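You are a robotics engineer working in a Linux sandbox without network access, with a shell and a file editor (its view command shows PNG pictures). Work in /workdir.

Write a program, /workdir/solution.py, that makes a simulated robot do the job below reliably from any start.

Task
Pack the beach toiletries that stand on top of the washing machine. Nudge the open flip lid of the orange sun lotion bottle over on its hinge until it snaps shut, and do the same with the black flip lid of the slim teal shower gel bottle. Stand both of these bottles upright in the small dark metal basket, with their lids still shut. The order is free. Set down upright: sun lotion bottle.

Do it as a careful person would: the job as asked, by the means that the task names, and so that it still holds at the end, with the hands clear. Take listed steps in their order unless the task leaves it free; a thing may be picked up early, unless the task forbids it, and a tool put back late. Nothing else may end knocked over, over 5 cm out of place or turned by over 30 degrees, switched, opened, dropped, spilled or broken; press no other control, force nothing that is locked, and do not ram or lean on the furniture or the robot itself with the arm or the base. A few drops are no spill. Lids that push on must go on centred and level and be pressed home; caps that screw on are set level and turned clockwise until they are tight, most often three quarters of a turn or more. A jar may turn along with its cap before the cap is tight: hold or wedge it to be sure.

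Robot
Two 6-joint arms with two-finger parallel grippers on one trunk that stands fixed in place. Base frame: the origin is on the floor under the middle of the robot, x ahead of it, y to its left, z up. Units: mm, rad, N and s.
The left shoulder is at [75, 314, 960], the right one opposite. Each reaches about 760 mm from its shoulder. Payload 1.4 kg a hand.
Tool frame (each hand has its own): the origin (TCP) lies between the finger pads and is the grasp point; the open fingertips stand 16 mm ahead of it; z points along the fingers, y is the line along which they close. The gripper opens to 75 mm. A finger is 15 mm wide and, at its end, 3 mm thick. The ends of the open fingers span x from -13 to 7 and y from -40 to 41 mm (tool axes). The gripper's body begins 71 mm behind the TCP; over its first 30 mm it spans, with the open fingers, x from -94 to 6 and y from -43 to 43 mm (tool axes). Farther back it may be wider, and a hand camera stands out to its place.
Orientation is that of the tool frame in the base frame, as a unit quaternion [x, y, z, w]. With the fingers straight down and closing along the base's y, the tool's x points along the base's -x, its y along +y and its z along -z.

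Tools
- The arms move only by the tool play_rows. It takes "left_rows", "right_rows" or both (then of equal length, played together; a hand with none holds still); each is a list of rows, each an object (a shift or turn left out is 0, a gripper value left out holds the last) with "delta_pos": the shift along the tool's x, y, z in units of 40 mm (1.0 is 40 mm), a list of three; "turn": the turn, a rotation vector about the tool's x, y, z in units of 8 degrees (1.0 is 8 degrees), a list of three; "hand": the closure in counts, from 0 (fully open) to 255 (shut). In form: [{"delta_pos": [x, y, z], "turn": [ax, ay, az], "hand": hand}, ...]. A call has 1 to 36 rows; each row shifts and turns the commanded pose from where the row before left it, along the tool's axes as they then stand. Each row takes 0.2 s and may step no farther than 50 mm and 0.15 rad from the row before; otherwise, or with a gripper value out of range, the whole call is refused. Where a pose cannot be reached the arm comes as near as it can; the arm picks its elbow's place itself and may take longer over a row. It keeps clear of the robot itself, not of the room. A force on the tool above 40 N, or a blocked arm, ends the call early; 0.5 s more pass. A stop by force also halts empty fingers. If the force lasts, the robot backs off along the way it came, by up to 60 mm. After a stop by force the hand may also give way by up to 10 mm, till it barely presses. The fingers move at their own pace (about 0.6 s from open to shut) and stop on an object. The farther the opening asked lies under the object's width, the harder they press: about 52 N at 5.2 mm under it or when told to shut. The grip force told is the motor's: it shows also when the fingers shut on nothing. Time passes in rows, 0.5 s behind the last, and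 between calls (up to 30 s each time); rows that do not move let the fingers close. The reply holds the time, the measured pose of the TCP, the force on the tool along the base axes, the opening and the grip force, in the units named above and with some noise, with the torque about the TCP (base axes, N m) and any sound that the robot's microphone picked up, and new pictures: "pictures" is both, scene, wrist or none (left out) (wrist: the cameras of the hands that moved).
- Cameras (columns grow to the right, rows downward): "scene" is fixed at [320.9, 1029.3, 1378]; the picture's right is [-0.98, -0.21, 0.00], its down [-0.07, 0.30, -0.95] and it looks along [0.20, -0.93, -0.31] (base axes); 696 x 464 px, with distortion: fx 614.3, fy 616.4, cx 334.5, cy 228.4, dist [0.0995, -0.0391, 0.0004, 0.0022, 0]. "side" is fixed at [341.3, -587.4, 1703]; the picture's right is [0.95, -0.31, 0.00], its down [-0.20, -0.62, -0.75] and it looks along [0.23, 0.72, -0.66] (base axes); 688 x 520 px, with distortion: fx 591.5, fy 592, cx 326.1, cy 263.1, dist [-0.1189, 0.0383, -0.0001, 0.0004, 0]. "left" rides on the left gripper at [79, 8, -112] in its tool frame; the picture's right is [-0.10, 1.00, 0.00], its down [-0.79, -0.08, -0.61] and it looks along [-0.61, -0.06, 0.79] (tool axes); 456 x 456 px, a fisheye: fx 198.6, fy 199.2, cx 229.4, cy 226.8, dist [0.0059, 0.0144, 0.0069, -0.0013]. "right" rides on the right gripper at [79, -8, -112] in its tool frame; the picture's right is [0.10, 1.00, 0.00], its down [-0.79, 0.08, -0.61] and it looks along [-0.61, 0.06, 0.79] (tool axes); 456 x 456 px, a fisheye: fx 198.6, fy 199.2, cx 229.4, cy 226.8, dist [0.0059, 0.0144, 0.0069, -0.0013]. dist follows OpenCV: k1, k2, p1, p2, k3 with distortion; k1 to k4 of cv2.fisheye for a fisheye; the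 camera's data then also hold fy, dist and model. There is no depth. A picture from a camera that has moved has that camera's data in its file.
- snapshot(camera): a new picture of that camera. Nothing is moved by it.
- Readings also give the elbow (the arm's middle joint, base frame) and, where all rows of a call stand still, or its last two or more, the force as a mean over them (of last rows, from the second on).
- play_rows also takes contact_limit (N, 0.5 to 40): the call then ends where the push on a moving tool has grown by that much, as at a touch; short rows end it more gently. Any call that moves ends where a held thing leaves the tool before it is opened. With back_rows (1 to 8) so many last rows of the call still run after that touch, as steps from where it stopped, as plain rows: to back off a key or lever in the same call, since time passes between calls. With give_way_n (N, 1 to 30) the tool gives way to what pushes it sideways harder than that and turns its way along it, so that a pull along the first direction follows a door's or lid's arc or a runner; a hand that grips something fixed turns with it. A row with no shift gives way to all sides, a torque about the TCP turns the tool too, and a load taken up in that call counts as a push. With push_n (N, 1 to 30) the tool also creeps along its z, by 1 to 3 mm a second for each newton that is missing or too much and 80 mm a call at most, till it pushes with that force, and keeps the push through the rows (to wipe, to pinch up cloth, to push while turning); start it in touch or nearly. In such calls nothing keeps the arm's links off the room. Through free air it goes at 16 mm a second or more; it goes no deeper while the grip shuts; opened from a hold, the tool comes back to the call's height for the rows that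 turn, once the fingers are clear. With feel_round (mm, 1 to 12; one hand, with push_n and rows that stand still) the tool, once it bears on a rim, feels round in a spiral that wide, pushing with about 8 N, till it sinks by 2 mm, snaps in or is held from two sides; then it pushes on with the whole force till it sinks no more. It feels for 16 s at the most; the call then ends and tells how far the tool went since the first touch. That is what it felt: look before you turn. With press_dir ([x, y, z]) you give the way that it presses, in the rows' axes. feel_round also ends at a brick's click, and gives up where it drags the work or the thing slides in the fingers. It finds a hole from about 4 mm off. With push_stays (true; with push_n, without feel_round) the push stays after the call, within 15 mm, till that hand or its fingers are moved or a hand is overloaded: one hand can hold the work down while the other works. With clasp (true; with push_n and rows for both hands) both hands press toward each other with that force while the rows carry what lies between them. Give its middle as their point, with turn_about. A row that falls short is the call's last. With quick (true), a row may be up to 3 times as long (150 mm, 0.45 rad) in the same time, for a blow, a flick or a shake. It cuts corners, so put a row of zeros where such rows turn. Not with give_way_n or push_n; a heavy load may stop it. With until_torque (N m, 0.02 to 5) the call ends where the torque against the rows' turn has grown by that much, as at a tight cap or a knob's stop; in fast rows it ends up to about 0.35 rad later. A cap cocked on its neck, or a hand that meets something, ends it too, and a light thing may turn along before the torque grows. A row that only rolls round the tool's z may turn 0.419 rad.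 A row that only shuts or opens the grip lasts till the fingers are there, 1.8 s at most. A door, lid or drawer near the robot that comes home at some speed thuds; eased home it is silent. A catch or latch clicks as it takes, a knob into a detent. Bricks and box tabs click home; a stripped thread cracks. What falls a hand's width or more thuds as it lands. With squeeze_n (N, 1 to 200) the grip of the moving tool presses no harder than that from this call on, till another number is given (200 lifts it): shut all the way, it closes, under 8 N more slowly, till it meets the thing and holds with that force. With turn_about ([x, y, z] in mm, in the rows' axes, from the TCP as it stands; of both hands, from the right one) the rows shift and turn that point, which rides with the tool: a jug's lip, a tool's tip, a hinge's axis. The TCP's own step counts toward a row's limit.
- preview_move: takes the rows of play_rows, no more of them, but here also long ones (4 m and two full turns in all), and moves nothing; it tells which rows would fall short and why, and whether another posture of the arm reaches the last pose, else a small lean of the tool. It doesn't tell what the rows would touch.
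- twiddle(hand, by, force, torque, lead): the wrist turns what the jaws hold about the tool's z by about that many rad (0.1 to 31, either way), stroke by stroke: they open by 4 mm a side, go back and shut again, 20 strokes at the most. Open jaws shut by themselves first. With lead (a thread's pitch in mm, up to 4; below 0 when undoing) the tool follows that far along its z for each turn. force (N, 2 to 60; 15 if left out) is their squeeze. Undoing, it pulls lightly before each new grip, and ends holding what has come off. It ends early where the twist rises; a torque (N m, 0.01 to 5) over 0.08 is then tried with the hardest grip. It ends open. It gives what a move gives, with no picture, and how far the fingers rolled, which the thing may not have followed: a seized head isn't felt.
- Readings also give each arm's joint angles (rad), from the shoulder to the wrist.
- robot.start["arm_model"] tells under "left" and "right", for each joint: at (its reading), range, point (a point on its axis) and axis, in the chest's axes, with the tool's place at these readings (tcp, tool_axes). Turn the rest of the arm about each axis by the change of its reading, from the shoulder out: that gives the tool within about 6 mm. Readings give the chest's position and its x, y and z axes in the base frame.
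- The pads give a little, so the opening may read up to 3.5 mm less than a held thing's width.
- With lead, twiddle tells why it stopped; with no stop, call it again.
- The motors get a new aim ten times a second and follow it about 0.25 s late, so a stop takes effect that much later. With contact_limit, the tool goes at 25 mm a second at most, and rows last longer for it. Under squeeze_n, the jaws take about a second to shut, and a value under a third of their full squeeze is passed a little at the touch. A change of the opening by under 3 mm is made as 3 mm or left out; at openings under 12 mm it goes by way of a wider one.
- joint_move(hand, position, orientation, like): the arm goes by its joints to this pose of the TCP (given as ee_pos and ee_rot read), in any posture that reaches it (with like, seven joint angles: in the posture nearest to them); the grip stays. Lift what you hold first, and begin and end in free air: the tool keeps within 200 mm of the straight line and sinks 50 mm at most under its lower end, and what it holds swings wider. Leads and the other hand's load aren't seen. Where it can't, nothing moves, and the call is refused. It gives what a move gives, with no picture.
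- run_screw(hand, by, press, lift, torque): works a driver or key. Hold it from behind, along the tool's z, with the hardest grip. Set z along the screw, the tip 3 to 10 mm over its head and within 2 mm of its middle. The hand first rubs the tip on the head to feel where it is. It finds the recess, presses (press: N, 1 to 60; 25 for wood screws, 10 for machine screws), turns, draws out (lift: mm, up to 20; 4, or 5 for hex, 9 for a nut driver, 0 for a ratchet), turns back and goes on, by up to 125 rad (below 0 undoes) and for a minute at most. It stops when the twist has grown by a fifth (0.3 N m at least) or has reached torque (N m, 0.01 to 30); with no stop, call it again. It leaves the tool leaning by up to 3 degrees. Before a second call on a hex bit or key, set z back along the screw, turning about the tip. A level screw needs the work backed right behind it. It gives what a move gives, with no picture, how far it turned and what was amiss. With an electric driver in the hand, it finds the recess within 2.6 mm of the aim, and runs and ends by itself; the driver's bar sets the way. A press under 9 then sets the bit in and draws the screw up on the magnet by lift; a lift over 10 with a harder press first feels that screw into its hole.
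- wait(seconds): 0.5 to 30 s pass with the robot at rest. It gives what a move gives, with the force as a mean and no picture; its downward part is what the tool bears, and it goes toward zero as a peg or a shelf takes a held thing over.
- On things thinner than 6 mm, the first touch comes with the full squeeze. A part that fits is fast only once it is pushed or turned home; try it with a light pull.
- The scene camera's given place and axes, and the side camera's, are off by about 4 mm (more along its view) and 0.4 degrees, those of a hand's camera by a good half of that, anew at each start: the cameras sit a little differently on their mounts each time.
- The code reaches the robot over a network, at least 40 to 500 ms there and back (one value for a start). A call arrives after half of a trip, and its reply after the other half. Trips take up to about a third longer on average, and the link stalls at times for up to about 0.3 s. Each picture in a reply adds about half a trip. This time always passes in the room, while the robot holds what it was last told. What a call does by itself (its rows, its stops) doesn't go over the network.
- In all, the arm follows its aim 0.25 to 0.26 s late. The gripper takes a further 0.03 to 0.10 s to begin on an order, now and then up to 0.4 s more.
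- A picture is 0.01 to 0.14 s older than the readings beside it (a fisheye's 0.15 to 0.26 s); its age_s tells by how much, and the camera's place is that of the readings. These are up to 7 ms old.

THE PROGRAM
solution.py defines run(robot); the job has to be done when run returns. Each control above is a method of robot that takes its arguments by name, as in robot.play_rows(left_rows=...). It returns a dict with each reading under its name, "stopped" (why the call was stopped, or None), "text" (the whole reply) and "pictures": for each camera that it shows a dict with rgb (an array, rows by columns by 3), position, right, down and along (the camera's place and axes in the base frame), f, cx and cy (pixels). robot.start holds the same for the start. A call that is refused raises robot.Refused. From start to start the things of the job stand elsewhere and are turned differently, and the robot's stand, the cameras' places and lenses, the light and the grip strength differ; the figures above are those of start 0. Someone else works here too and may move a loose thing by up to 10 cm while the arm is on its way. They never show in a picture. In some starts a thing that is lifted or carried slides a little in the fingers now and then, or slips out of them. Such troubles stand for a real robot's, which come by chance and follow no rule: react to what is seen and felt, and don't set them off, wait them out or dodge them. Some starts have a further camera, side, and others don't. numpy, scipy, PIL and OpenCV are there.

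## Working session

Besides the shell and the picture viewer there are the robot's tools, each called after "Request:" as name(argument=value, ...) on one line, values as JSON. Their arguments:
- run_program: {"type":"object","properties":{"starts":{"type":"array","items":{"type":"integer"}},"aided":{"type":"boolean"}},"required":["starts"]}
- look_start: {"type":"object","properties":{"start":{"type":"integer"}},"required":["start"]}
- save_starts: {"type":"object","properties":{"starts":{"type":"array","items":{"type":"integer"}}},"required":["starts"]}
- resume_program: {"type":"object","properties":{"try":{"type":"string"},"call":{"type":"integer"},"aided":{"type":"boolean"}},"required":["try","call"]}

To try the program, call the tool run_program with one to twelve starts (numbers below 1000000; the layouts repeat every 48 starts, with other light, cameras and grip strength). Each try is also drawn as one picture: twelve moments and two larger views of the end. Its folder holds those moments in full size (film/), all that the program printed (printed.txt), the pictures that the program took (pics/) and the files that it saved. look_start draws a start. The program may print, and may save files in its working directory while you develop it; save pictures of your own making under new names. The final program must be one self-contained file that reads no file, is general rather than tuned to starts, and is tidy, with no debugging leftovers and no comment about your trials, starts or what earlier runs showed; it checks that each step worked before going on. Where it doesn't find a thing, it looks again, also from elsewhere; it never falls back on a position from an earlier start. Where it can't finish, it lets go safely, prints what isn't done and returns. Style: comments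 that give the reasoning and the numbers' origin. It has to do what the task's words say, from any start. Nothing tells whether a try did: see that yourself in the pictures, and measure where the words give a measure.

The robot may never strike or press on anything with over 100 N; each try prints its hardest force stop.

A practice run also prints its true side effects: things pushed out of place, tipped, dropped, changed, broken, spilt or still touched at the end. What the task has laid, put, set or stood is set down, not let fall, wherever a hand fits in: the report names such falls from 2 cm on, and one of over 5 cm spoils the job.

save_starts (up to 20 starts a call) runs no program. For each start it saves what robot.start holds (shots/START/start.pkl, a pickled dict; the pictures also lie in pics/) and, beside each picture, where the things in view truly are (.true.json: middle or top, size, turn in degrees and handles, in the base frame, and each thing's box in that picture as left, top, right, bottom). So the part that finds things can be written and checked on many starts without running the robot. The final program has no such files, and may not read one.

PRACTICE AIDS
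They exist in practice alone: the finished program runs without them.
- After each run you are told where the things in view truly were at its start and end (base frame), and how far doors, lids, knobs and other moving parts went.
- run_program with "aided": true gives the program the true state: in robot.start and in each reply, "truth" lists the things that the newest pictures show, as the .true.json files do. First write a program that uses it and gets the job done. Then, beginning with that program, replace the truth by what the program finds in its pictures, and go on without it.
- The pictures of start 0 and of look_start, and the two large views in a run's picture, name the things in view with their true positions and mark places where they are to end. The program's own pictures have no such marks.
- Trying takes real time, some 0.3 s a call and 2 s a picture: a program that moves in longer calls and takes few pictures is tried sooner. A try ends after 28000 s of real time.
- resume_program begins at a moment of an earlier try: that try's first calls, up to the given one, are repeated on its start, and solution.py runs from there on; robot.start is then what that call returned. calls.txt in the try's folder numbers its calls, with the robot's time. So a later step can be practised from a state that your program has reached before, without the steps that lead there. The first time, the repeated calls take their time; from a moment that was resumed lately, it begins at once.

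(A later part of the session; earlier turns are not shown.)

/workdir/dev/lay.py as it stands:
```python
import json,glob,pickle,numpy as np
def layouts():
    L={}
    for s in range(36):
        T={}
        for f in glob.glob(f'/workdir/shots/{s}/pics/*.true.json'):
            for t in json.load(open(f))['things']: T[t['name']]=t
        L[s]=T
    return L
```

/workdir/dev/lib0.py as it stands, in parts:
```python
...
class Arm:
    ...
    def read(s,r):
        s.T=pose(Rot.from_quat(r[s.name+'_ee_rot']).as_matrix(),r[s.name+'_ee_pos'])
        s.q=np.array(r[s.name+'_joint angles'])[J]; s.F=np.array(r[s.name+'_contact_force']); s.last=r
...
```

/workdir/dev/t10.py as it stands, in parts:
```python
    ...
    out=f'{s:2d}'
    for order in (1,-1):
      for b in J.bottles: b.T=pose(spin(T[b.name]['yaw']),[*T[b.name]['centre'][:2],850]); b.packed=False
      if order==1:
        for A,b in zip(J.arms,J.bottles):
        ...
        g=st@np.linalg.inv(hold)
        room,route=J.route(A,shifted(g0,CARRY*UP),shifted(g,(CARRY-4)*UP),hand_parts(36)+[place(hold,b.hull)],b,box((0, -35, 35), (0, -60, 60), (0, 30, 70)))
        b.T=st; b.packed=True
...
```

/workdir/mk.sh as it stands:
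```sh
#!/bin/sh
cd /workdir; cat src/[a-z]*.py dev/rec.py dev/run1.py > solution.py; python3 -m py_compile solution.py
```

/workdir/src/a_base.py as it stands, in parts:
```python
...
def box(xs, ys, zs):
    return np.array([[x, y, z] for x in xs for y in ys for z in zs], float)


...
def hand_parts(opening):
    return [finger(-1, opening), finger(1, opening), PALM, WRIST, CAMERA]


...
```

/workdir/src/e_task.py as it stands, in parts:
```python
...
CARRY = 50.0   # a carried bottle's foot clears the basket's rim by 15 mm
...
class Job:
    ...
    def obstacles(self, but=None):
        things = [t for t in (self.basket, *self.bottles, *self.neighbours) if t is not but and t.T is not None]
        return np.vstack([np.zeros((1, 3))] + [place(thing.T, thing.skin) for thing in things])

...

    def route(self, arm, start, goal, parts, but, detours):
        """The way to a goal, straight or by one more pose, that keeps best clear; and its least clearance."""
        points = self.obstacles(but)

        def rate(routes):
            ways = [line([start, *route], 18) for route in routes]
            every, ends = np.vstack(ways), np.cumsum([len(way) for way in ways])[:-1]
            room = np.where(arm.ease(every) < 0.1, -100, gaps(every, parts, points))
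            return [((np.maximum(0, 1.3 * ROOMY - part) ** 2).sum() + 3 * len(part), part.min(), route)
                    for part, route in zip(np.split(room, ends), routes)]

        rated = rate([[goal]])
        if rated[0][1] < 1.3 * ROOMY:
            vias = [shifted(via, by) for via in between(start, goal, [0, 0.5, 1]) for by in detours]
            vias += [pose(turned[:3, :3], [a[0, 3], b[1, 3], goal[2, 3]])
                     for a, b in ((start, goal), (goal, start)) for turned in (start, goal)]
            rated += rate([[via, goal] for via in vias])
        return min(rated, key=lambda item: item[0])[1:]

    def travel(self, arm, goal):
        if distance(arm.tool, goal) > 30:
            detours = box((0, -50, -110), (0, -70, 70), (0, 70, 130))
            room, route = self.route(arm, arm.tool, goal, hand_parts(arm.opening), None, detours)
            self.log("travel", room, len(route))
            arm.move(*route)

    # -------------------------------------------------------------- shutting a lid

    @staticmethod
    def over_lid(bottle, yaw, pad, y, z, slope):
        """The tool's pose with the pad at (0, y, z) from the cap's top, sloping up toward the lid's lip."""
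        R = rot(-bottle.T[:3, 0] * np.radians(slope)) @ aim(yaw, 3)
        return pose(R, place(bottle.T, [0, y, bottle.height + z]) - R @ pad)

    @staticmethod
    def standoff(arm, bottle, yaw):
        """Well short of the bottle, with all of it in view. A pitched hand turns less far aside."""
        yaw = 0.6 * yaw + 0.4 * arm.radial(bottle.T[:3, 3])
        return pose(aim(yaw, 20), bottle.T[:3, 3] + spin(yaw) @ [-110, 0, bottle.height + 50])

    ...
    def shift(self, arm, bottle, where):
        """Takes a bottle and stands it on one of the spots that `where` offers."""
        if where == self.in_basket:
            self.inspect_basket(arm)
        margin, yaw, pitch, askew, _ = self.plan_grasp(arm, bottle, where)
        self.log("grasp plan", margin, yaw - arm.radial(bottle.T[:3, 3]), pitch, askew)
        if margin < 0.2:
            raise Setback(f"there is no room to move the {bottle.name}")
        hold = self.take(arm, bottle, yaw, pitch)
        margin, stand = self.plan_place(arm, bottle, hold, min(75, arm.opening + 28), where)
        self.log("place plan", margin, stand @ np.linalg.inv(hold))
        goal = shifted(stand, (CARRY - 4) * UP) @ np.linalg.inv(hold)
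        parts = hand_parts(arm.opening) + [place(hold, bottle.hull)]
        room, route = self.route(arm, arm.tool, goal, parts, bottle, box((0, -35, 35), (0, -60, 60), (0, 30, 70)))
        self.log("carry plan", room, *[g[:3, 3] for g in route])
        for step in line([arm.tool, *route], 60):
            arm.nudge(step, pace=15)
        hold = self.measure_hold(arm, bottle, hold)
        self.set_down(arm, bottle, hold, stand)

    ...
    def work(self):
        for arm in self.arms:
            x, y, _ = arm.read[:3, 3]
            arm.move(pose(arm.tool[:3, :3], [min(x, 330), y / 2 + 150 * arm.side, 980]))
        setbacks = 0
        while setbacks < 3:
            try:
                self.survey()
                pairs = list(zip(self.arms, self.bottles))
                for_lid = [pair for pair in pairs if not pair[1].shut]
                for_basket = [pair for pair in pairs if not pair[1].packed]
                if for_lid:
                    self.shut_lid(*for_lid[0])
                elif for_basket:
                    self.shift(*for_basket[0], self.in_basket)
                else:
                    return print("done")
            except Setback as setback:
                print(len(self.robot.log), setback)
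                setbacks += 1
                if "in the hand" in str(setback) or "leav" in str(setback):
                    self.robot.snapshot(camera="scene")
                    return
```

```bash
cd /workdir; python3 - <<'E'
e=open('src/e_task.py').read()
e=e.replace('''    def route(self, arm, start, goal, parts, but, detours):
        """The way to a goal, straight or by one more pose, that keeps best clear; and its least clearance."""
        points = self.obstacles(but)

''','''    @staticmethod
    def route(arm, start, goal, parts, points, detours):
        """The way to a goal, straight or by one more pose, that keeps best clear; and its least clearance."""
''')
e=e.replace("hand_parts(arm.opening), None, detours)","hand_parts(arm.opening), self.obstacles(), detours)")
e=e.replace('''        room, route = self.route(arm, arm.tool, goal, parts, bottle, box((0, -35, 35), (0, -60, 60), (0, 30, 70)))
''','''        points = self.obstacles(bottle)
        points = points[points[:, 2] > stand[2, 3] + CARRY - 10]
        room, route = self.route(arm, arm.tool, goal, parts, points, box((0, -35, 35), (0, -60, 60), [0]))
        if room < 12:
            room, route = self.route(arm, arm.tool, goal, parts, points, box((0, -35, 35), (0, -60, 60), (0, 75)))
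''')
e=e.replace('''                if for_lid:
''','''                if self.basket.T[1, 1] > 0:   # the side with the narrow compartment is filled first
                    for_basket.reverse()
                if for_lid:
''')
open('src/e_task.py','w').write(e)
t=open('dev/t10.py').read()
t=t.replace("for order in (1,-1):","for order in [-1 if J.basket.T[1,1]>0 else 1]:").replace("if order==1:","if 0:")
t=t.replace("b,box((0, -35, 35), (0, -60, 60), (0, 30, 70)))","pts[pts[:,2]>894],box((0, -35, 35), (0, -60, 60), [0]))").replace("        room,route=","        pts=J.obstacles(b); room,route=")
open('dev/t10.py','w').write(t)
E
./mk.sh; cd dev; python3 t10.py | awk '{print}' | cut -c1-120
```

```text
 0 || su m0.8 p20 a 1  15, 65 o 14 r16/ 0 sh m1.0 p 8 a 1  -8,-51 o  3 r50/ 0 2s
 1 || su m0.9 p20 a31  19, 58 o 44 r17/ 0 sh m1.0 p20 a27  -6,-36 o  3 r41/ 0 2s
 2 || su m0.8 p20 a 2 -12, 66 o 43 r16/ 0 sh m1.0 p20 a29  25,-34 o  4 r41/ 0 2s
 3 || su m0.9 p20 a13 -37, 28 o  8 r17/ 0 sh m0.9 p20 a55 -44,-50 o  1 r28/ 0 2s
 4 || su m1.0 p20 a 1  31, 35 o -4 r16/ 0 sh m0.9 p20 a36  29,-46 o  5 r27/ 0 2s
 5 || su m0.8 p20 a17  13, 66 o 23 r12/ 0 sh m1.0 p20 a 1  30,-35 o  4 r46/ 0 2s
 6 || sh m0.9 p20 a 8 -35,-31 o-19 r17/ 0 su m1.0 p20 a 4 -17, 47 o -4 r21/ 0 2s
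 7 || sh m0.8 p 8 a 2  15,-61 o 15 r17/ 0 su m1.0 p20 a 2 -19, 31 o -2 r28/ 0 2s
 8 || su m1.0 p20 a 2 -35, 36 o 18 r21/ 0 sh m0.9 p20 a42 -50,-36 o  1 r22/ 0 2s
 9 || su m1.0 p20 a 0  35, 31 o -4 r16/ 0 sh m1.0 p20 a48   8,-34 o 13 r20/ 0 2s
10 || sh m0.8 p20 a 8  27,-38 o  4 r17/ 0 su m0.9 p20 a 1  45, 43 o -5 r35/ 0 2s
11 || sh m0.8 p 8 a26  12,-62 o 26 r16/ 0 su m1.0 p20 a 2 -17, 31 o -2 r28/ 0 2s
12 || sh m0.8 p20 a55 -54,-40 o -9 r13/ 0 su m1.0 p20 a35  30, 36 o -4 r26/ 0 2s
13 || sh m0.8 p 8 a 7  -1,-60 o -5 r13/ 0 su m1.0 p 8 a30 -19, 36 o -2 r29/ 0 2s
14 || su m0.8 p20 a 1  -6, 72 o 43 r22/ 0 sh m1.0 p20 a15  32,-37 o  4 r53/ 0 2s
15 || su m0.9 p20 a32  49, 45 o-16 r17/ 0 sh m1.0 p20 a 1 -32,-20 o  0 r27/ 0 2s
16 || sh m1.0 p20 a44  33,-37 o-45 r18/ 0 su m0.9 p20 a 3  26, 42 o  5 r23/ 0 2s
17 || su m0.9 p 8 a29 -27, 57 o 56 r17/ 0 sh m1.0 p20 a23  -6,-37 o  3 r33/ 0 2s
18 || su m1.0 p20 a14  33, 38 o -4 r21/ 0 sh m0.7 p20 a 1 -61,-16 o 18 r12/ 0 2s
19 || su m1.0 p20 a 2  29, 36 o -4 r16/ 0 sh m0.9 p20 a19  14,-32 o  3 r19/-0 2s
20 || sh m0.8 p20 a 1  -3,-67 o-44 r16/ 0 su m1.0 p20 a 2  17, 31 o -3 r37/-0 2s
21 || su m0.9 p 8 a20  52, 42 o-15 r14/ 0 sh m1.0 p20 a37 -33,-17 o  0 r27/ 0 2s
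22 || sh m1.0 p20 a 2 -31,-39 o-19 r22/ 0 su m1.0 p20 a 1 -29, 41 o -3 r22/ 0 2s
23 || su m0.9 p20 a51  12, 62 o 34 r16/ 0 sh m1.0 p20 a49 -15,-26 o  1 r35/ 0 2s
24 || sh m1.0 p20 a 4 -35,-36 o-19 r20/ 0 su m1.0 p20 a 2 -37, 45 o -3 r27/ 0 2s
25 || sh m0.7 p20 a 3  12,-62 o -4 r15/ 0 su m0.9 p20 a 3   0, 41 o -3 r28/-0 2s
26 || sh m1.0 p20 a 2 -31,-39 o -8 r20/ 0 su m1.0 p20 a 0 -29, 41 o  8 r22/-0 2s
27 || sh m0.8 p 8 a 2  12,-59 o  5 r14/ 0 su m1.0 p20 a18  -7, 35 o -2 r38/ 0 2s
28 || su m1.0 p20 a21  32, 38 o -4 r21/ 0 sh m1.0 p20 a 2  34,-42 o -5 r28/ 0 2s
29 || su m0.7 p20 a 2  31, 60 o -6 r12/ 0 sh m1.0 p20 a46 -17,-37 o  2 r34/ 0 2s
30 || sh m0.8 p20 a 1  13,-66 o-23 r15/ 0 su m1.0 p20 a22  21, 38 o -4 r39/ 0 2s
31 || su m0.8 p 8 a31 -21, 56 o 55 r15/ 0 sh m1.0 p20 a35   3,-37 o  3 r33/ 0 2s
32 || sh m0.8 p20 a 0  18,-40 o  4 r12/ 0 su m0.8 p 8 a36  24, 40 o-24 r15/ 0 2s
33 || su m1.0 p20 a 1  31, 39 o -4 r22/ 0 sh m0.9 p20 a46  11,-30 o  3 r17/ 0 2s
34 || sh m1.0 p20 a 8 -28,-37 o  3 r16/ 0 su m0.9 p20 a 3 -45, 35 o-10 r24/ 0 2s
35 || su m1.0 p20 a 2 -39, 32 o 18 r20/ 0 sh m0.9 p20 a69 -51,-44 o  0 r24/ 0 2s
```

Request:
run_program(starts=[0,2,3,4,5,7], aided=true)

```text
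start 0: the program ran to its end; ended at 176 s after 154 calls; force stops 0; side effects: none; picture: runs/021_start0/film.png
truly, at the start (base frame, mm): orange sun lotion bottle flip lid middle [593.0, 368.0, 1016.0], turned to 80.0 degrees (shut 0.0, open 150.0); teal shower gel bottle flip lid middle [674.0, -169.0, 1036.0], turned to 80.0 degrees (shut 0.0, open 150.0); sun lotion bottle middle [593.0, 353.0, 926.0], turned 2.0 degrees; top basket top [673.0, 124.0, 854.0], turned -166.0 degrees; shower gel bottle middle [667.0, -182.0, 936.0], turned -28.0 degrees; washing machine start button middle [544.0, -175.0, 760.0], slid to -0.0 (shut 0.0, open 2.0); tumble dryer water tank middle [598.0, -362.0, 768.0], slid to 0.0 (shut 0.0, open 200.0); tumble dryer program dial middle [516.0, -545.0, 776.0], turned to 0.0 degrees (shut 0.0, open 315.0); washing machine power button middle [544.0, -70.0, 760.0], slid to -0.0 (shut 0.0, open 2.0); washing machine program dial middle [536.0, 85.0, 776.0], turned to 0.0 degrees (shut 0.0, open 315.0); tumble dryer power button middle [524.0, -700.0, 760.0], slid to -0.0 (shut 0.0, open 2.0)
truly, at the end (base frame, mm): orange sun lotion bottle flip lid middle [696.0, 193.0, 1010.0], turned to -0.0 degrees (shut 0.0, open 150.0); teal shower gel bottle flip lid middle [667.0, -182.0, 1026.0], turned to -0.0 degrees (shut 0.0, open 150.0); sun lotion bottle middle [696.0, 193.0, 930.0], turned 12.0 degrees; top basket top [673.0, 124.0, 854.0], turned -166.0 degrees; shower gel bottle middle [667.0, -182.0, 936.0], turned -28.0 degrees; wire basket middle [673.0, 124.0, 902.0], turned -166.0 degrees; washing machine program dial middle [536.0, 85.0, 776.0], turned to 0.0 degrees (shut 0.0, open 315.0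); washing machine start button middle [544.0, -175.0, 760.0], slid to -0.0 (shut 0.0, open 2.0); washing machine soap drawer middle [627.0, 266.0, 770.0], slid to 0.0 (shut 0.0, open 200.0); tumble dryer water tank middle [598.0, -362.0, 768.0], slid to 0.0 (shut 0.0, open 200.0); laundry liquid bottle cap middle [830.0, 250.0, 1043.0], turned -90.0 degrees; washing machine power button middle [544.0, -70.0, 760.0], slid to -0.0 (shut 0.0, open 2.0)
truly, parts that move: orange sun lotion bottle flip lid turns from 0 (shut) to 150 (open) degrees: 80 at the start, -0 to 80 on the way, -0 at the end; teal shower gel bottle flip lid turns from 0 (shut) to 150 (open) degrees: 80 at the start, -0 to 80 on the way, -0 at the end; washing machine start button slides from 0 (shut) to 2 (open) mm: -0 at the start, -0 to -0 on the way, -0 at the end; tumble dryer water tank slides from 0 (shut) to 200 (open) mm: 0 at the start, 0 to 0 on the way, 0 at the end; tumble dryer program dial turns from 0 (shut) to 315 (open) degrees: 0 at the start, 0 to 0 on the way, 0 at the end; washing machine power button slides from 0 (shut) to 2 (open) mm: -0 at the start, -0 to -0 on the way, -0 at the end; washing machine program dial turns from 0 (shut) to 315 (open) degrees: 0 at the start, 0 to 0 on the way, 0 at the end; tumble dryer power button slides from 0 (shut) to 2 (open) mm: -0 at the start, -0 to -0 on the way, -0 at the end
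10 press plan 1.0 109.96 60.0 -28.0
   [call 36 t=46.9] {'heard': 'click'} 
46 press plan 1.0 156.86 -45.0 -28.0
   [call 73 t=91.0] {'heard': 'click'} 
86 grasp plan 0.77 -5.0 20 1.47
108 place plan 0.74 [693.0, 195.0, 982.0] yaw 14
108 carry plan 22.74 [693.41, 194.65, 1028.43]
143 the right arm cannot reach that far
149 the right arm cannot reach that far
155 the right arm cannot reach that far

start 2: the program ran to its end; ended at 254 s after 222 calls; force stops 0; side effects: none; picture: runs/021_start2/film.png
truly, at the start (base frame, mm): orange sun lotion bottle flip lid middle [684.0, 334.0, 1016.0], turned to 80.0 degrees (shut 0.0, open 150.0); teal shower gel bottle flip lid middle [571.0, -141.0, 1036.0], turned to 80.0 degrees (shut 0.0, open 150.0); sun lotion bottle middle [682.0, 348.0, 926.0], turned -174.0 degrees; top basket top [592.0, 96.0, 854.0], turned -143.0 degrees; shower gel bottle middle [584.0, -135.0, 936.0], turned 113.0 degrees; washing machine start button middle [494.0, -175.0, 760.0], slid to -0.0 (shut 0.0, open 2.0); tumble dryer water tank middle [548.0, -362.0, 768.0], slid to 0.0 (shut 0.0, open 200.0); washing machine soap drawer middle [577.0, 266.0, 770.0], slid to 0.0 (shut 0.0, open 200.0); washing machine program dial middle [486.0, 85.0, 776.0], turned to 0.0 degrees (shut 0.0, open 315.0); tumble dryer program dial middle [466.0, -545.0, 776.0], turned to 0.0 degrees (shut 0.0, open 315.0); washing machine power button middle [494.0, -70.0, 760.0], slid to -0.0 (shut 0.0, open 2.0); wire basket middle [592.0, 96.0, 902.0], turned -143.0 degrees; laundry liquid bottle middle [780.0, 250.0, 950.0], turned -90.0 degrees; laundry liquid bottle cap middle [780.0, 250.0, 1043.0], turned -90.0 degrees;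 t-shirt middle [767.0, -504.0, 880.0], its own corners [[713.0, -349.0, 858.0], [829.0, -342.0, 855.0], [685.0, -449.0, 856.0], [851.0, -446.0, 861.0]], 26% lying open; tumble dryer power button middle [474.0, -700.0, 760.0], slid to -0.0 (shut 0.0, open 2.0)
truly, at the end (base frame, mm): orange sun lotion bottle flip lid middle [587.0, 168.0, 1010.0], turned to -0.0 degrees (shut 0.0, open 150.0); teal shower gel bottle flip lid middle [626.0, 80.0, 1030.0], turned to -0.0 degrees (shut 0.0, open 150.0); sun lotion bottle middle [587.0, 168.0, 930.0], turned -142.0 degrees; top basket top [592.0, 96.0, 854.0], turned -143.0 degrees; shower gel bottle middle [626.0, 79.0, 940.0], turned -148.0 degrees; wire basket middle [592.0, 96.0, 902.0], turned -143.0 degrees; washing machine start button middle [494.0, -175.0, 760.0], slid to -0.0 (shut 0.0, open 2.0); laundry liquid bottle cap middle [780.0, 250.0, 1043.0], turned -90.0 degrees; tumble dryer water tank middle [548.0, -362.0, 768.0], slid to 0.0 (shut 0.0, open 200.0); washing machine program dial middle [486.0, 85.0, 776.0], turned to 0.0 degrees (shut 0.0, open 315.0); washing machine soap drawer middle [577.0, 266.0, 770.0], slid to 0.0 (shut 0.0, open 200.0); fabric conditioner bottle cap middle [780.0, 110.0, 1043.0], turned -90.0 degrees; washing machine power button middle [494.0, -70.0, 760.0], slid to -0.0 (shut 0.0, open 2.0); laundry liquid bottle middle [780.0, 250.0, 950.0], turned -90.0 degrees
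truly, parts that move: orange sun lotion bottle flip lid turns from 0 (shut) to 150 (open) degrees: 80 at the start, -0 to 80 on the way, -0 at the end; teal shower gel bottle flip lid turns from 0 (shut) to 150 (open) degrees: 80 at the start, -0 to 80 on the way, -0 at the end; washing machine start button slides from 0 (shut) to 2 (open) mm: -0 at the start, -0 to -0 on the way, -0 at the end; tumble dryer water tank slides from 0 (shut) to 200 (open) mm: 0 at the start, 0 to 0 on the way, 0 at the end; washing machine soap drawer slides from 0 (shut) to 200 (open) mm: 0 at the start, 0 to 0 on the way, 0 at the end; washing machine program dial turns from 0 (shut) to 315 (open) degrees: 0 at the start, 0 to 0 on the way, 0 at the end; tumble dryer program dial turns from 0 (shut) to 315 (open) degrees: 0 at the start, 0 to 0 on the way, 0 at the end; washing machine power button slides from 0 (shut) to 2 (open) mm: -0 at the start, -0 to -0 on the way, -0 at the end
10 press plan 1.0 136.8 50.0 -28.0
   [call 35 t=43.4] {'heard': 'click'} 
45 press plan 1.0 109.36 -60.0 -28.0
   [call 73 t=87.7] {'heard': 'click'} 
86 grasp plan 0.79 5.0 20 2.24
119 place plan 0.67 [585.0, 171.0, 964.0] yaw 39
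119 carry plan 22.57 [585.33, 170.51, 1009.65]
150 grasp plan 1.0 -55.0 20 29.62
187 place plan 1.00 [629.0, 78.0, 970.0] yaw 36
187 carry plan 41.92 [629.26, 77.5, 1016.41]
done

start 3: the program ran to its end; ended at 341 s after 200 calls; force stops 0; side effects: none; picture: runs/021_start3/film.png
truly, at the start (base frame, mm): orange sun lotion bottle flip lid middle [549.0, 301.0, 1016.0], turned to 80.0 degrees (shut 0.0, open 150.0); teal shower gel bottle flip lid middle [531.0, -118.0, 1036.0], turned to 80.0 degrees (shut 0.0, open 150.0); sun lotion bottle middle [562.0, 295.0, 926.0], turned 67.0 degrees; top basket top [587.0, 99.0, 854.0], turned 112.0 degrees; shower gel bottle middle [517.0, -117.0, 936.0], turned -93.0 degrees; tumble dryer water tank middle [548.0, -362.0, 768.0], slid to 0.0 (shut 0.0, open 200.0); washing machine start button middle [494.0, -175.0, 760.0], slid to -0.0 (shut 0.0, open 2.0); tumble dryer program dial middle [466.0, -545.0, 776.0], turned to 0.0 degrees (shut 0.0, open 315.0); washing machine power button middle [494.0, -70.0, 760.0], slid to -0.0 (shut 0.0, open 2.0); washing machine soap drawer middle [577.0, 266.0, 770.0], slid to 0.0 (shut 0.0, open 200.0); washing machine program dial middle [486.0, 85.0, 776.0], turned to 0.0 degrees (shut 0.0, open 315.0); wire basket middle [587.0, 99.0, 902.0], turned 112.0 degrees; t-shirt middle [767.0, -504.0, 880.0], its own corners [[713.0, -349.0, 858.0], [829.0, -342.0, 855.0], [685.0, -449.0, 856.0], [851.0, -446.0, 861.0]], 26% lying open; tumble dryer power button middle [474.0, -700.0, 760.0], slid to -0.0 (shut 0.0, open 2.0)
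truly, at the end (base frame, mm): orange sun lotion bottle flip lid middle [644.0, 135.0, 1010.0], turned to -0.0 degrees (shut 0.0, open 150.0); teal shower gel bottle flip lid middle [566.0, 71.0, 1030.0], turned to -0.0 degrees (shut 0.0, open 150.0); sun lotion bottle middle [644.0, 135.0, 930.0], turned -59.0 degrees; top basket top [592.0, 88.0, 854.0], turned 107.0 degrees; shower gel bottle middle [566.0, 71.0, 940.0], turned -89.0 degrees; wire basket middle [591.0, 89.0, 902.0], turned 107.0 degrees; laundry liquid bottle cap middle [780.0, 250.0, 1043.0], turned -90.0 degrees; washing machine start button middle [494.0, -175.0, 760.0], slid to -0.0 (shut 0.0, open 2.0); washing machine soap drawer middle [577.0, 266.0, 770.0], slid to 0.0 (shut 0.0, open 200.0); washing machine program dial middle [486.0, 85.0, 776.0], turned to 0.0 degrees (shut 0.0, open 315.0); tumble dryer water tank middle [548.0, -362.0, 768.0], slid to 0.0 (shut 0.0, open 200.0); fabric conditioner bottle cap middle [780.0, 110.0, 1043.0], turned -90.0 degrees; laundry liquid bottle middle [780.0, 250.0, 950.0], turned -90.0 degrees; washing machine power button middle [494.0, -70.0, 760.0], slid to -0.0 (shut 0.0, open 2.0); fabric conditioner bottle middle [780.0, 110.0, 950.0], turned -90.0 degrees
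truly, parts that move: orange sun lotion bottle flip lid turns from 0 (shut) to 150 (open) degrees: 80 at the start, -0 to 80 on the way, -0 at the end; teal shower gel bottle flip lid turns from 0 (shut) to 150 (open) degrees: 80 at the start, -0 to 80 on the way, -0 at the end; tumble dryer water tank slides from 0 (shut) to 200 (open) mm: 0 at the start, 0 to 0 on the way, 0 at the end; washing machine start button slides from 0 (shut) to 2 (open) mm: -0 at the start, -0 to -0 on the way, -0 at the end; tumble dryer program dial turns from 0 (shut) to 315 (open) degrees: 0 at the start, 0 to 0 on the way, 0 at the end; washing machine power button slides from 0 (shut) to 2 (open) mm: -0 at the start, -0 to -0 on the way, -0 at the end; washing machine soap drawer slides from 0 (shut) to 200 (open) mm: 0 at the start, 0 to 0 on the way, 0 at the end; washing machine program dial turns from 0 (shut) to 315 (open) degrees: 0 at the start, 0 to 0 on the way, 0 at the end
10 press plan 1.0 105.56 60.0 -28.0
   [call 35 t=64.2] {'heard': 'click', 'stopped in row 6 (left hand)': 'the arm was blocked (hand on something outside); the commanded pose is now the measured one'} stopped in row 6 (left hand): the arm was blocked (hand on something outside); the commanded pose is now the measured one
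45 press plan 0.93 108.34 -60.0 -28.0
   [call 68 t=120.2] {'heard': 'click'} 
81 grasp plan 0.68 60.0 20 6.89
111 place plan 0.87 [635.0, 146.0, 1001.0] yaw -61
111 carry plan 16.13 [670.48, 146.44, 1046.51] [635.48, 146.44, 1046.51]
148 grasp plan 1.0 10.0 20 55.81
176 place plan 1.00 [569.0, 76.0, 975.0] yaw 36
176 carry plan 40.75 [569.24, 76.43, 1021.22]
done

start 4: the program ran to its end; ended at 262 s after 175 calls; force stops 0; side effects: shower gel bottle is still touched; shower gel bottle flip is still touched; picture: runs/021_start4/film.png
truly, at the start (base frame, mm): orange sun lotion bottle flip lid middle [597.0, 161.0, 1016.0], turned to 80.0 degrees (shut 0.0, open 150.0); teal shower gel bottle flip lid middle [664.0, -152.0, 1036.0], turned to 80.0 degrees (shut 0.0, open 150.0); sun lotion bottle middle [599.0, 175.0, 926.0], turned 173.0 degrees; top basket top [596.0, 35.0, 854.0], turned -100.0 degrees; shower gel bottle middle [650.0, -156.0, 936.0], turned -72.0 degrees; washing machine start button middle [494.0, -225.0, 760.0], slid to -0.0 (shut 0.0, open 2.0); tumble dryer water tank middle [548.0, -412.0, 768.0], slid to 0.0 (shut 0.0, open 200.0); washing machine soap drawer middle [577.0, 216.0, 770.0], slid to 0.0 (shut 0.0, open 200.0); washing machine power button middle [494.0, -120.0, 760.0], slid to -0.0 (shut 0.0, open 2.0); washing machine program dial middle [486.0, 35.0, 776.0], turned to 0.0 degrees (shut 0.0, open 315.0); tumble dryer program dial middle [466.0, -595.0, 776.0], turned to 0.0 degrees (shut 0.0, open 315.0); wire basket middle [596.0, 35.0, 902.0], turned -100.0 degrees; laundry liquid bottle middle [780.0, 200.0, 950.0], turned -90.0 degrees; laundry liquid bottle cap middle [780.0, 200.0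, 1043.0], turned -90.0 degrees; t-shirt middle [767.0, -554.0, 880.0], its own corners [[713.0, -399.0, 858.0], [829.0, -392.0, 855.0], [685.0, -499.0, 856.0], [851.0, -496.0, 861.0]], 26% lying open
truly, at the end (base frame, mm): orange sun lotion bottle flip lid middle [644.0, 59.0, 1010.0], turned to -0.0 degrees (shut 0.0, open 150.0); teal shower gel bottle flip lid middle [642.0, -154.0, 1026.0], turned to 0.0 degrees (shut 0.0, open 150.0); sun lotion bottle middle [644.0, 58.0, 930.0], turned 150.0 degrees; top basket top [596.0, 35.0, 854.0], turned -101.0 degrees; shower gel bottle middle [641.0, -155.0, 936.0], turned -30.0 degrees; measuring jug middle [850.0, -170.0, 922.0], turned -60.0 degrees; wire basket middle [596.0, 35.0, 902.0], turned -101.0 degrees; fabric conditioner bottle middle [780.0, 60.0, 950.0], turned -90.0 degrees; fabric conditioner bottle cap middle [780.0, 60.0, 1043.0], turned -90.0 degrees; washing machine power button middle [494.0, -120.0, 760.0], slid to -0.0 (shut 0.0, open 2.0); washing machine start button middle [494.0, -225.0, 760.0], slid to -0.0 (shut 0.0, open 2.0); dosing cup middle [950.0, -50.0, 878.0], turned -90.0 degrees; washing machine program dial middle [486.0, 35.0, 776.0], turned to 0.0 degrees (shut 0.0, open 315.0); tumble dryer water tank middle [548.0, -412.0, 768.0], slid to 0.0 (shut 0.0, open 200.0); laundry liquid bottle cap middle [780.0, 200.0, 1043.0], turned -90.0 degrees; laundry liquid bottle middle [780.0, 200.0, 950.0], turned -90.0 degrees
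truly, parts that move: orange sun lotion bottle flip lid turns from 0 (shut) to 150 (open) degrees: 80 at the start, -0 to 80 on the way, -0 at the end; teal shower gel bottle flip lid turns from 0 (shut) to 150 (open) degrees: 80 at the start, -0 to 80 on the way, 0 at the end; washing machine start button slides from 0 (shut) to 2 (open) mm: -0 at the start, -0 to -0 on the way, -0 at the end; tumble dryer water tank slides from 0 (shut) to 200 (open) mm: 0 at the start, 0 to 0 on the way, 0 at the end; washing machine soap drawer slides from 0 (shut) to 200 (open) mm: 0 at the start, 0 to 0 on the way, 0 at the end; washing machine power button slides from 0 (shut) to 2 (open) mm: -0 at the start, -0 to -0 on the way, -0 at the end; washing machine program dial turns from 0 (shut) to 315 (open) degrees: 0 at the start, 0 to 0 on the way, 0 at the end; tumble dryer program dial turns from 0 (shut) to 315 (open) degrees: 0 at the start, 0 to 0 on the way, 0 at the end
10 press plan 1.0 105.6 -60.0 -28.0
   [call 40 t=62.7] {'heard': 'click', 'stopped in row 5 (left hand)': 'the arm was blocked (hand on something outside); the commanded pose is now the measured one'} stopped in row 5 (left hand): the arm was blocked (hand on something outside); the commanded pose is now the measured one
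50 press plan 1.0 163.43 -40.0 -28.0
   [call 75 t=115.9] {'heard': 'click'} 
88 grasp plan 1.0 5.0 20 1.72
123 place plan 0.96 [646.0, 59.0, 969.0] yaw -27
123 carry plan 23.35 [681.44, 118.8, 1014.76] [646.44, 58.8, 1014.76]
151 grasp plan 0.97 -45.0 20 41.81
175 the shower gel bottle is not in the hand

start 5: the program ran to its end; ended at 318 s after 207 calls; force stops 0; side effects: none; picture: runs/021_start5/film.png
truly, at the start (base frame, mm): orange sun lotion bottle flip lid middle [671.0, 281.0, 1016.0], turned to 80.0 degrees (shut 0.0, open 150.0); teal shower gel bottle flip lid middle [531.0, -179.0, 1036.0], turned to 80.0 degrees (shut 0.0, open 150.0); sun lotion bottle middle [657.0, 276.0, 926.0], turned -69.0 degrees; top basket top [606.0, 47.0, 854.0], turned -165.0 degrees; shower gel bottle middle [538.0, -166.0, 936.0], turned 150.0 degrees; washing machine start button middle [494.0, -225.0, 760.0], slid to -0.0 (shut 0.0, open 2.0); tumble dryer water tank middle [548.0, -412.0, 768.0], slid to 0.0 (shut 0.0, open 200.0); washing machine soap drawer middle [577.0, 216.0, 770.0], slid to 0.0 (shut 0.0, open 200.0); washing machine power button middle [494.0, -120.0, 760.0], slid to -0.0 (shut 0.0, open 2.0); washing machine program dial middle [486.0, 35.0, 776.0], turned to 0.0 degrees (shut 0.0, open 315.0); tumble dryer program dial middle [466.0, -595.0, 776.0], turned to 0.0 degrees (shut 0.0, open 315.0); wire basket middle [606.0, 47.0, 902.0], turned -165.0 degrees; laundry liquid bottle middle [780.0, 200.0, 950.0], turned -90.0 degrees; laundry liquid bottle cap middle [780.0, 200.0, 1043.0], turned -90.0 degrees; t-shirt middle [767.0, -554.0, 880.0], its own corners [[713.0, -399.0, 858.0], [829.0, -392.0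, 855.0], [685.0, -499.0, 856.0], [851.0, -496.0, 861.0]], 26% lying open
truly, at the end (base frame, mm): orange sun lotion bottle flip lid middle [632.0, 110.0, 1010.0], turned to -0.0 degrees (shut 0.0, open 150.0); teal shower gel bottle flip lid middle [605.0, 12.0, 1030.0], turned to -0.0 degrees (shut 0.0, open 150.0); sun lotion bottle middle [632.0, 110.0, 930.0], turned -11.0 degrees; top basket top [606.0, 47.0, 854.0], turned -165.0 degrees; shower gel bottle middle [605.0, 12.0, 940.0], turned -148.0 degrees; washing machine start button middle [494.0, -225.0, 760.0], slid to -0.0 (shut 0.0, open 2.0); laundry liquid bottle cap middle [780.0, 200.0, 1043.0], turned -90.0 degrees; wire basket middle [606.0, 47.0, 902.0], turned -165.0 degrees; washing machine power button middle [494.0, -120.0, 760.0], slid to -0.0 (shut 0.0, open 2.0); washing machine soap drawer middle [577.0, 216.0, 770.0], slid to 0.0 (shut 0.0, open 200.0); tumble dryer water tank middle [548.0, -412.0, 768.0], slid to 0.0 (shut 0.0, open 200.0); washing machine program dial middle [486.0, 35.0, 776.0], turned to 0.0 degrees (shut 0.0, open 315.0); laundry liquid bottle middle [780.0, 200.0, 950.0], turned -90.0 degrees; fabric conditioner bottle cap middle [780.0, 60.0, 1043.0], turned -90.0 degrees
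truly, parts that move: orange sun lotion bottle flip lid turns from 0 (shut) to 150 (open) degrees: 80 at the start, -0 to 80.2 on the way, -0 at the end; teal shower gel bottle flip lid turns from 0 (shut) to 150 (open) degrees: 80 at the start, -0 to 80 on the way, -0 at the end; washing machine start button slides from 0 (shut) to 2 (open) mm: -0 at the start, -0 to -0 on the way, -0 at the end; tumble dryer water tank slides from 0 (shut) to 200 (open) mm: 0 at the start, 0 to 0 on the way, 0 at the end; washing machine soap drawer slides from 0 (shut) to 200 (open) mm: 0 at the start, 0 to 0 on the way, 0 at the end; washing machine power button slides from 0 (shut) to 2 (open) mm: -0 at the start, -0 to -0 on the way, -0 at the end; washing machine program dial turns from 0 (shut) to 315 (open) degrees: 0 at the start, 0 to 0 on the way, 0 at the end; tumble dryer program dial turns from 0 (shut) to 315 (open) degrees: 0 at the start, 0 to 0 on the way, 0 at the end
10 press plan 1.0 132.77 -55.0 -28.0
   [call 34 t=54.4] {'heard': 'click'} 
44 press plan 1.0 98.43 -60.0 -28.0
   [call 70 t=112.3] {'heard': 'click'} 
83 grasp plan 0.75 -50.0 20 18.97
117 place plan 0.76 [630.0, 110.0, 978.0] yaw 5
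117 carry plan 12.41 [608.11, 250.02, 1025.93] [630.32, 110.24, 1023.57]
151 grasp plan 1.0 -45.0 20 0.83
181 place plan 1.00 [612.0, 13.0, 973.0] yaw 32
181 carry plan 40.17 [612.03, 13.41, 1019.23]
done

start 7: the program ran to its end; ended at 296 s after 196 calls; force stops 0; side effects: none; picture: runs/021_start7/film.png
truly, at the start (base frame, mm): orange sun lotion bottle flip lid middle [614.0, 160.0, 1016.0], turned to 80.0 degrees (shut 0.0, open 150.0); teal shower gel bottle flip lid middle [620.0, -268.0, 1036.0], turned to 80.0 degrees (shut 0.0, open 150.0); sun lotion bottle middle [609.0, 174.0, 926.0], turned -161.0 degrees; top basket top [649.0, -31.0, 854.0], turned 32.0 degrees; shower gel bottle middle [622.0, -254.0, 936.0], turned 173.0 degrees; washing machine start button middle [544.0, -275.0, 760.0], slid to -0.0 (shut 0.0, open 2.0); washing machine power button middle [544.0, -170.0, 760.0], slid to -0.0 (shut 0.0, open 2.0); tumble dryer water tank middle [598.0, -462.0, 768.0], slid to 0.0 (shut 0.0, open 200.0); washing machine soap drawer middle [627.0, 166.0, 770.0], slid to 0.0 (shut 0.0, open 200.0); washing machine program dial middle [536.0, -15.0, 776.0], turned to 0.0 degrees (shut 0.0, open 315.0); wire basket middle [649.0, -31.0, 902.0], turned 32.0 degrees; tumble dryer program dial middle [516.0, -645.0, 776.0], turned to 0.0 degrees (shut 0.0, open 315.0)
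truly, at the end (base frame, mm): orange sun lotion bottle flip lid middle [648.0, -2.0, 1010.0], turned to -0.0 degrees (shut 0.0, open 150.0); teal shower gel bottle flip lid middle [677.0, -84.0, 1030.0], turned to -0.0 degrees (shut 0.0, open 150.0); sun lotion bottle middle [647.0, -3.0, 930.0], turned 149.0 degrees; top basket top [649.0, -31.0, 854.0], turned 32.0 degrees; shower gel bottle middle [678.0, -84.0, 940.0], turned -159.0 degrees; washing machine start button middle [544.0, -275.0, 760.0], slid to -0.0 (shut 0.0, open 2.0); washing machine power button middle [544.0, -170.0, 760.0], slid to -0.0 (shut 0.0, open 2.0); washing machine soap drawer middle [627.0, 166.0, 770.0], slid to 0.0 (shut 0.0, open 200.0); wire basket middle [649.0, -31.0, 902.0], turned 32.0 degrees
truly, parts that move: orange sun lotion bottle flip lid turns from 0 (shut) to 150 (open) degrees: 80 at the start, -0 to 80 on the way, -0 at the end; teal shower gel bottle flip lid turns from 0 (shut) to 150 (open) degrees: 80 at the start, -0 to 80 on the way, -0 at the end; washing machine start button slides from 0 (shut) to 2 (open) mm: -0 at the start, -0 to -0 on the way, -0 at the end; washing machine power button slides from 0 (shut) to 2 (open) mm: -0 at the start, -0 to -0 on the way, -0 at the end; tumble dryer water tank slides from 0 (shut) to 200 (open) mm: 0 at the start, 0 to 0 on the way, 0 at the end; washing machine soap drawer slides from 0 (shut) to 200 (open) mm: 0 at the start, 0 to 0 on the way, 0 at the end; washing machine program dial turns from 0 (shut) to 315 (open) degrees: 0 at the start, 0 to 0 on the way, 0 at the end; tumble dryer program dial turns from 0 (shut) to 315 (open) degrees: 0 at the start, 0 to 0 on the way, 0 at the end
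10 press plan 1.0 107.36 -60.0 -28.0
   [call 39 t=60.9] {'heard': 'click'} 
49 press plan 1.0 111.7 -60.0 -28.0
   [call 73 t=114.2] {'heard': 'click'} 
86 grasp plan 0.84 -5.0 8 0.84
114 place plan 0.76 [690.0, -83.0, 959.0] yaw 24
114 carry plan 15.06 [700.33, -169.62, 1007.09] [690.15, -83.04, 1004.99]
147 grasp plan 1.0 30.0 20 1.84
170 place plan 1.00 [651.0, -1.0, 971.0] yaw -30
170 carry plan 28.99 [650.7, -1.5, 1016.99]
done
```

```bash
cd /workdir; f(){ grep -vE "^[0-9]+ (press [0-9]|survey)" $1 | sed 's/ lidm.*//' | cut -c1-150; }; f runs/021_start3/detail.txt | sed -n '/grasp plan/,$p'; echo; f runs/021_start4/detail.txt | tail -8; echo; f runs/021_start0/detail.txt | tail -8;  for s in 0 2 3 4 5 7; do grep -E "^[0-9]+ press [0-9]" runs/021_start$s/detail.txt | awk '{if($3==2 && p!=2 && p!="") printf "%s ",p; p=$3} END{print p}'; done
```

```text
81 grasp plan 0.68 60.0 20 6.89
82 travel 55.45 1
85 observe sun [557.0, 295.0, 851.0] sh [0.53] err [-4.0, 1.0, 1.0] yaw 177 lean 0.1 true tilt 0 foot 850.0 lid -0.0 dbg4
93 observe sun [558.0, 295.0, 850.0] sh [0.68] err [-3.0, 1.0, 0.0] yaw 177 lean 0.1 true tilt 0 foot 850.0 lid -0.0 dbg5
97 observe sun [559.0, 295.0, 850.0] sh [0.61] err [-2.0, 1.0, -0.0] yaw 178 lean 0.1 true tilt 0 foot 850.0 lid -0.0 dbg6
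99 gripped 26.9
101 hold sun [563.0, 292.0, 850.0] sh [0.61] err [-2.0, 2.0, 0.0] yaw 179 lean 3.4 true tilt 3 foot 849.0 lid 0.0 dbg7
111 hold sun [567.0, 292.0, 877.0] sh [0.67] err [-2.0, 3.0, 8.0] yaw 176 lean 2.1 true tilt 4 foot 867.0 lid 0.0 dbg8
111 place plan 0.87 [635.0, 146.0, 1001.0] yaw -61
111 carry plan 16.13 [670.48, 146.44, 1046.51] [635.48, 146.44, 1046.51]
125 hold sun [622.0, 154.0, 890.0] sh [0.77] err [1.0, 5.0, 15.0] yaw 175 lean 6.0 true tilt 5 foot 873.0 lid 0.0 dbg9
131 lower 15.0 foot 853.0 tilt 5
132 lower 14.9 foot 853.0 tilt 5
133 lower 14.8 foot 853.0 tilt 5
134 lower 14.6 foot 853.0 tilt 5
138 travel 46.37 1
145 basket bas [598.0, 82.0, 844.0] sh [0.82, 0.55, 0.64, 0.77] err [6.0, -6.0] yaw -0
145 travel 46.68 1
148 basket bas [598.0, 93.0, 849.0] sh [0.56] err [6.0, 5.0] yaw -0
148 grasp plan 1.0 10.0 20 55.81
149 travel 33.24 2
152 observe sho [523.0, -114.0, 850.0] sh [0.57] err [6.0, 3.0, 0.0] yaw -180 lean 0.1 true tilt 0 foot 850.0 lid -0.0 dbg10
156 observe sho [522.0, -112.0, 850.0] sh [0.61] err [5.0, 5.0, 0.0] yaw -180 lean 0.2 true tilt 0 foot 850.0 lid -0.0 dbg11
163 observe sho [520.0, -113.0, 851.0] sh [0.47] err [3.0, 4.0, 1.0] yaw -179 lean 0.1 true tilt 0 foot 850.0 lid -0.0 dbg12
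169 gripped 58.0
171 hold sho [522.0, -112.0, 850.0] sh [0.49] err [5.0, 2.0, 0.0] yaw -178 lean 0.6 true tilt 0 foot 850.0 lid -0.0 dbg13
176 hold sho [523.0, -114.0, 901.0] sh [0.43] err [5.0, 3.0, 2.0] yaw -179 lean 0.9 true tilt 1 foot 898.0 lid -0.0 dbg14
176 place plan 1.00 [569.0, 76.0, 975.0] yaw 36
176 carry plan 40.75 [569.24, 76.43, 1021.22]
182 hold sho [565.0, 72.0, 899.0] sh [0.5] err [2.0, 3.0, 5.0] yaw -179 lean 0.5 true tilt 0 foot 894.0 lid -0.0 dbg15
186 lower 7.9 foot 855.0 tilt 1
187 lower 6.8 foot 854.0 tilt 1
188 lower 6.4 foot 854.0 tilt 1
189 lower 6.0 foot 854.0 tilt 1
193 travel 44.04 1
200 basket bas [598.0, 82.0, 844.0] sh [0.77, 0.68, 0.62, 0.73] err [6.0, -6.0] yaw -0

151 basket bas [608.0, 38.0, 843.0] sh [0.73] err [12.0, 3.0] yaw 0
151 grasp plan 0.97 -45.0 20 41.81
152 travel 58.52 1
155 observe sho [658.0, -161.0, 849.0] sh [0.63] err [8.0, -5.0, -1.0] yaw -179 lean 0.0 true tilt 0 foot 850.0 lid -0.0 dbg10
159 observe sho [660.0, -162.0, 848.0] sh [0.59] err [10.0, -6.0, -2.0] yaw 179 lean 0.1 true tilt 0 foot 850.0 lid -0.0 dbg11
166 observe sho [659.0, -161.0, 847.0] sh [0.47] err [8.0, -5.0, -3.0] yaw 179 lean 0.1 true tilt 0 foot 850.0 lid -0.0 dbg12
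172 gripped 29.8
174 hold sho [655.0, -163.0, 842.0] sh [0.18] err [15.0, -7.0, -8.0] yaw 156 lean 0.8 true tilt 1 foot 850.0 lid 0.0 dbg13

131 lower 2.6 foot 854.0 tilt 1
135 travel 36.21 1
142 basket bas [678.0, 125.0, 848.0] sh [0.83, 0.72, 0.58, 0.58] err [5.0, 1.0] yaw -0
142 travel -100.0 1
148 basket bas [678.0, 124.0, 848.0] sh [0.87, 0.72, 0.6, 0.56] err [5.0, 0.0] yaw -0
148 travel -100.0 1
154 basket bas [678.0, 124.0, 848.0] sh [0.81, 0.71, 0.59, 0.56] err [5.0, -0.0] yaw -0
154 travel -100.0 1
26 16
16 16
26 16
26 16
16 26
26 21
```

```bash
cd /workdir; ls runs/021_start4/dbg* | tail -4; python3 - <<'E'
import cv2,numpy as np,glob
fs=sorted(glob.glob('runs/021_start4/dbg*.jpg'))[-2:]+['runs/021_start3/dbg%02d.jpg'%i for i in (7,8,9,13,14,15)]
ims=[]
for f in fs:
    im=cv2.imread(f); c=im[250:,170:742].copy(); c[:32,:400]=im[:32,:400]; ims.append(cv2.resize(c,None,fx=0.7,fy=0.7,interpolation=cv2.INTER_AREA))
cv2.imwrite('dev/m1.png',np.vstack([np.hstack(ims[i:i+4]) for i in range(0,len(ims),4)]))
E
```

```text
runs/021_start4/dbg10.jpg
runs/021_start4/dbg11.jpg
runs/021_start4/dbg12.jpg
runs/021_start4/dbg13.jpg
```

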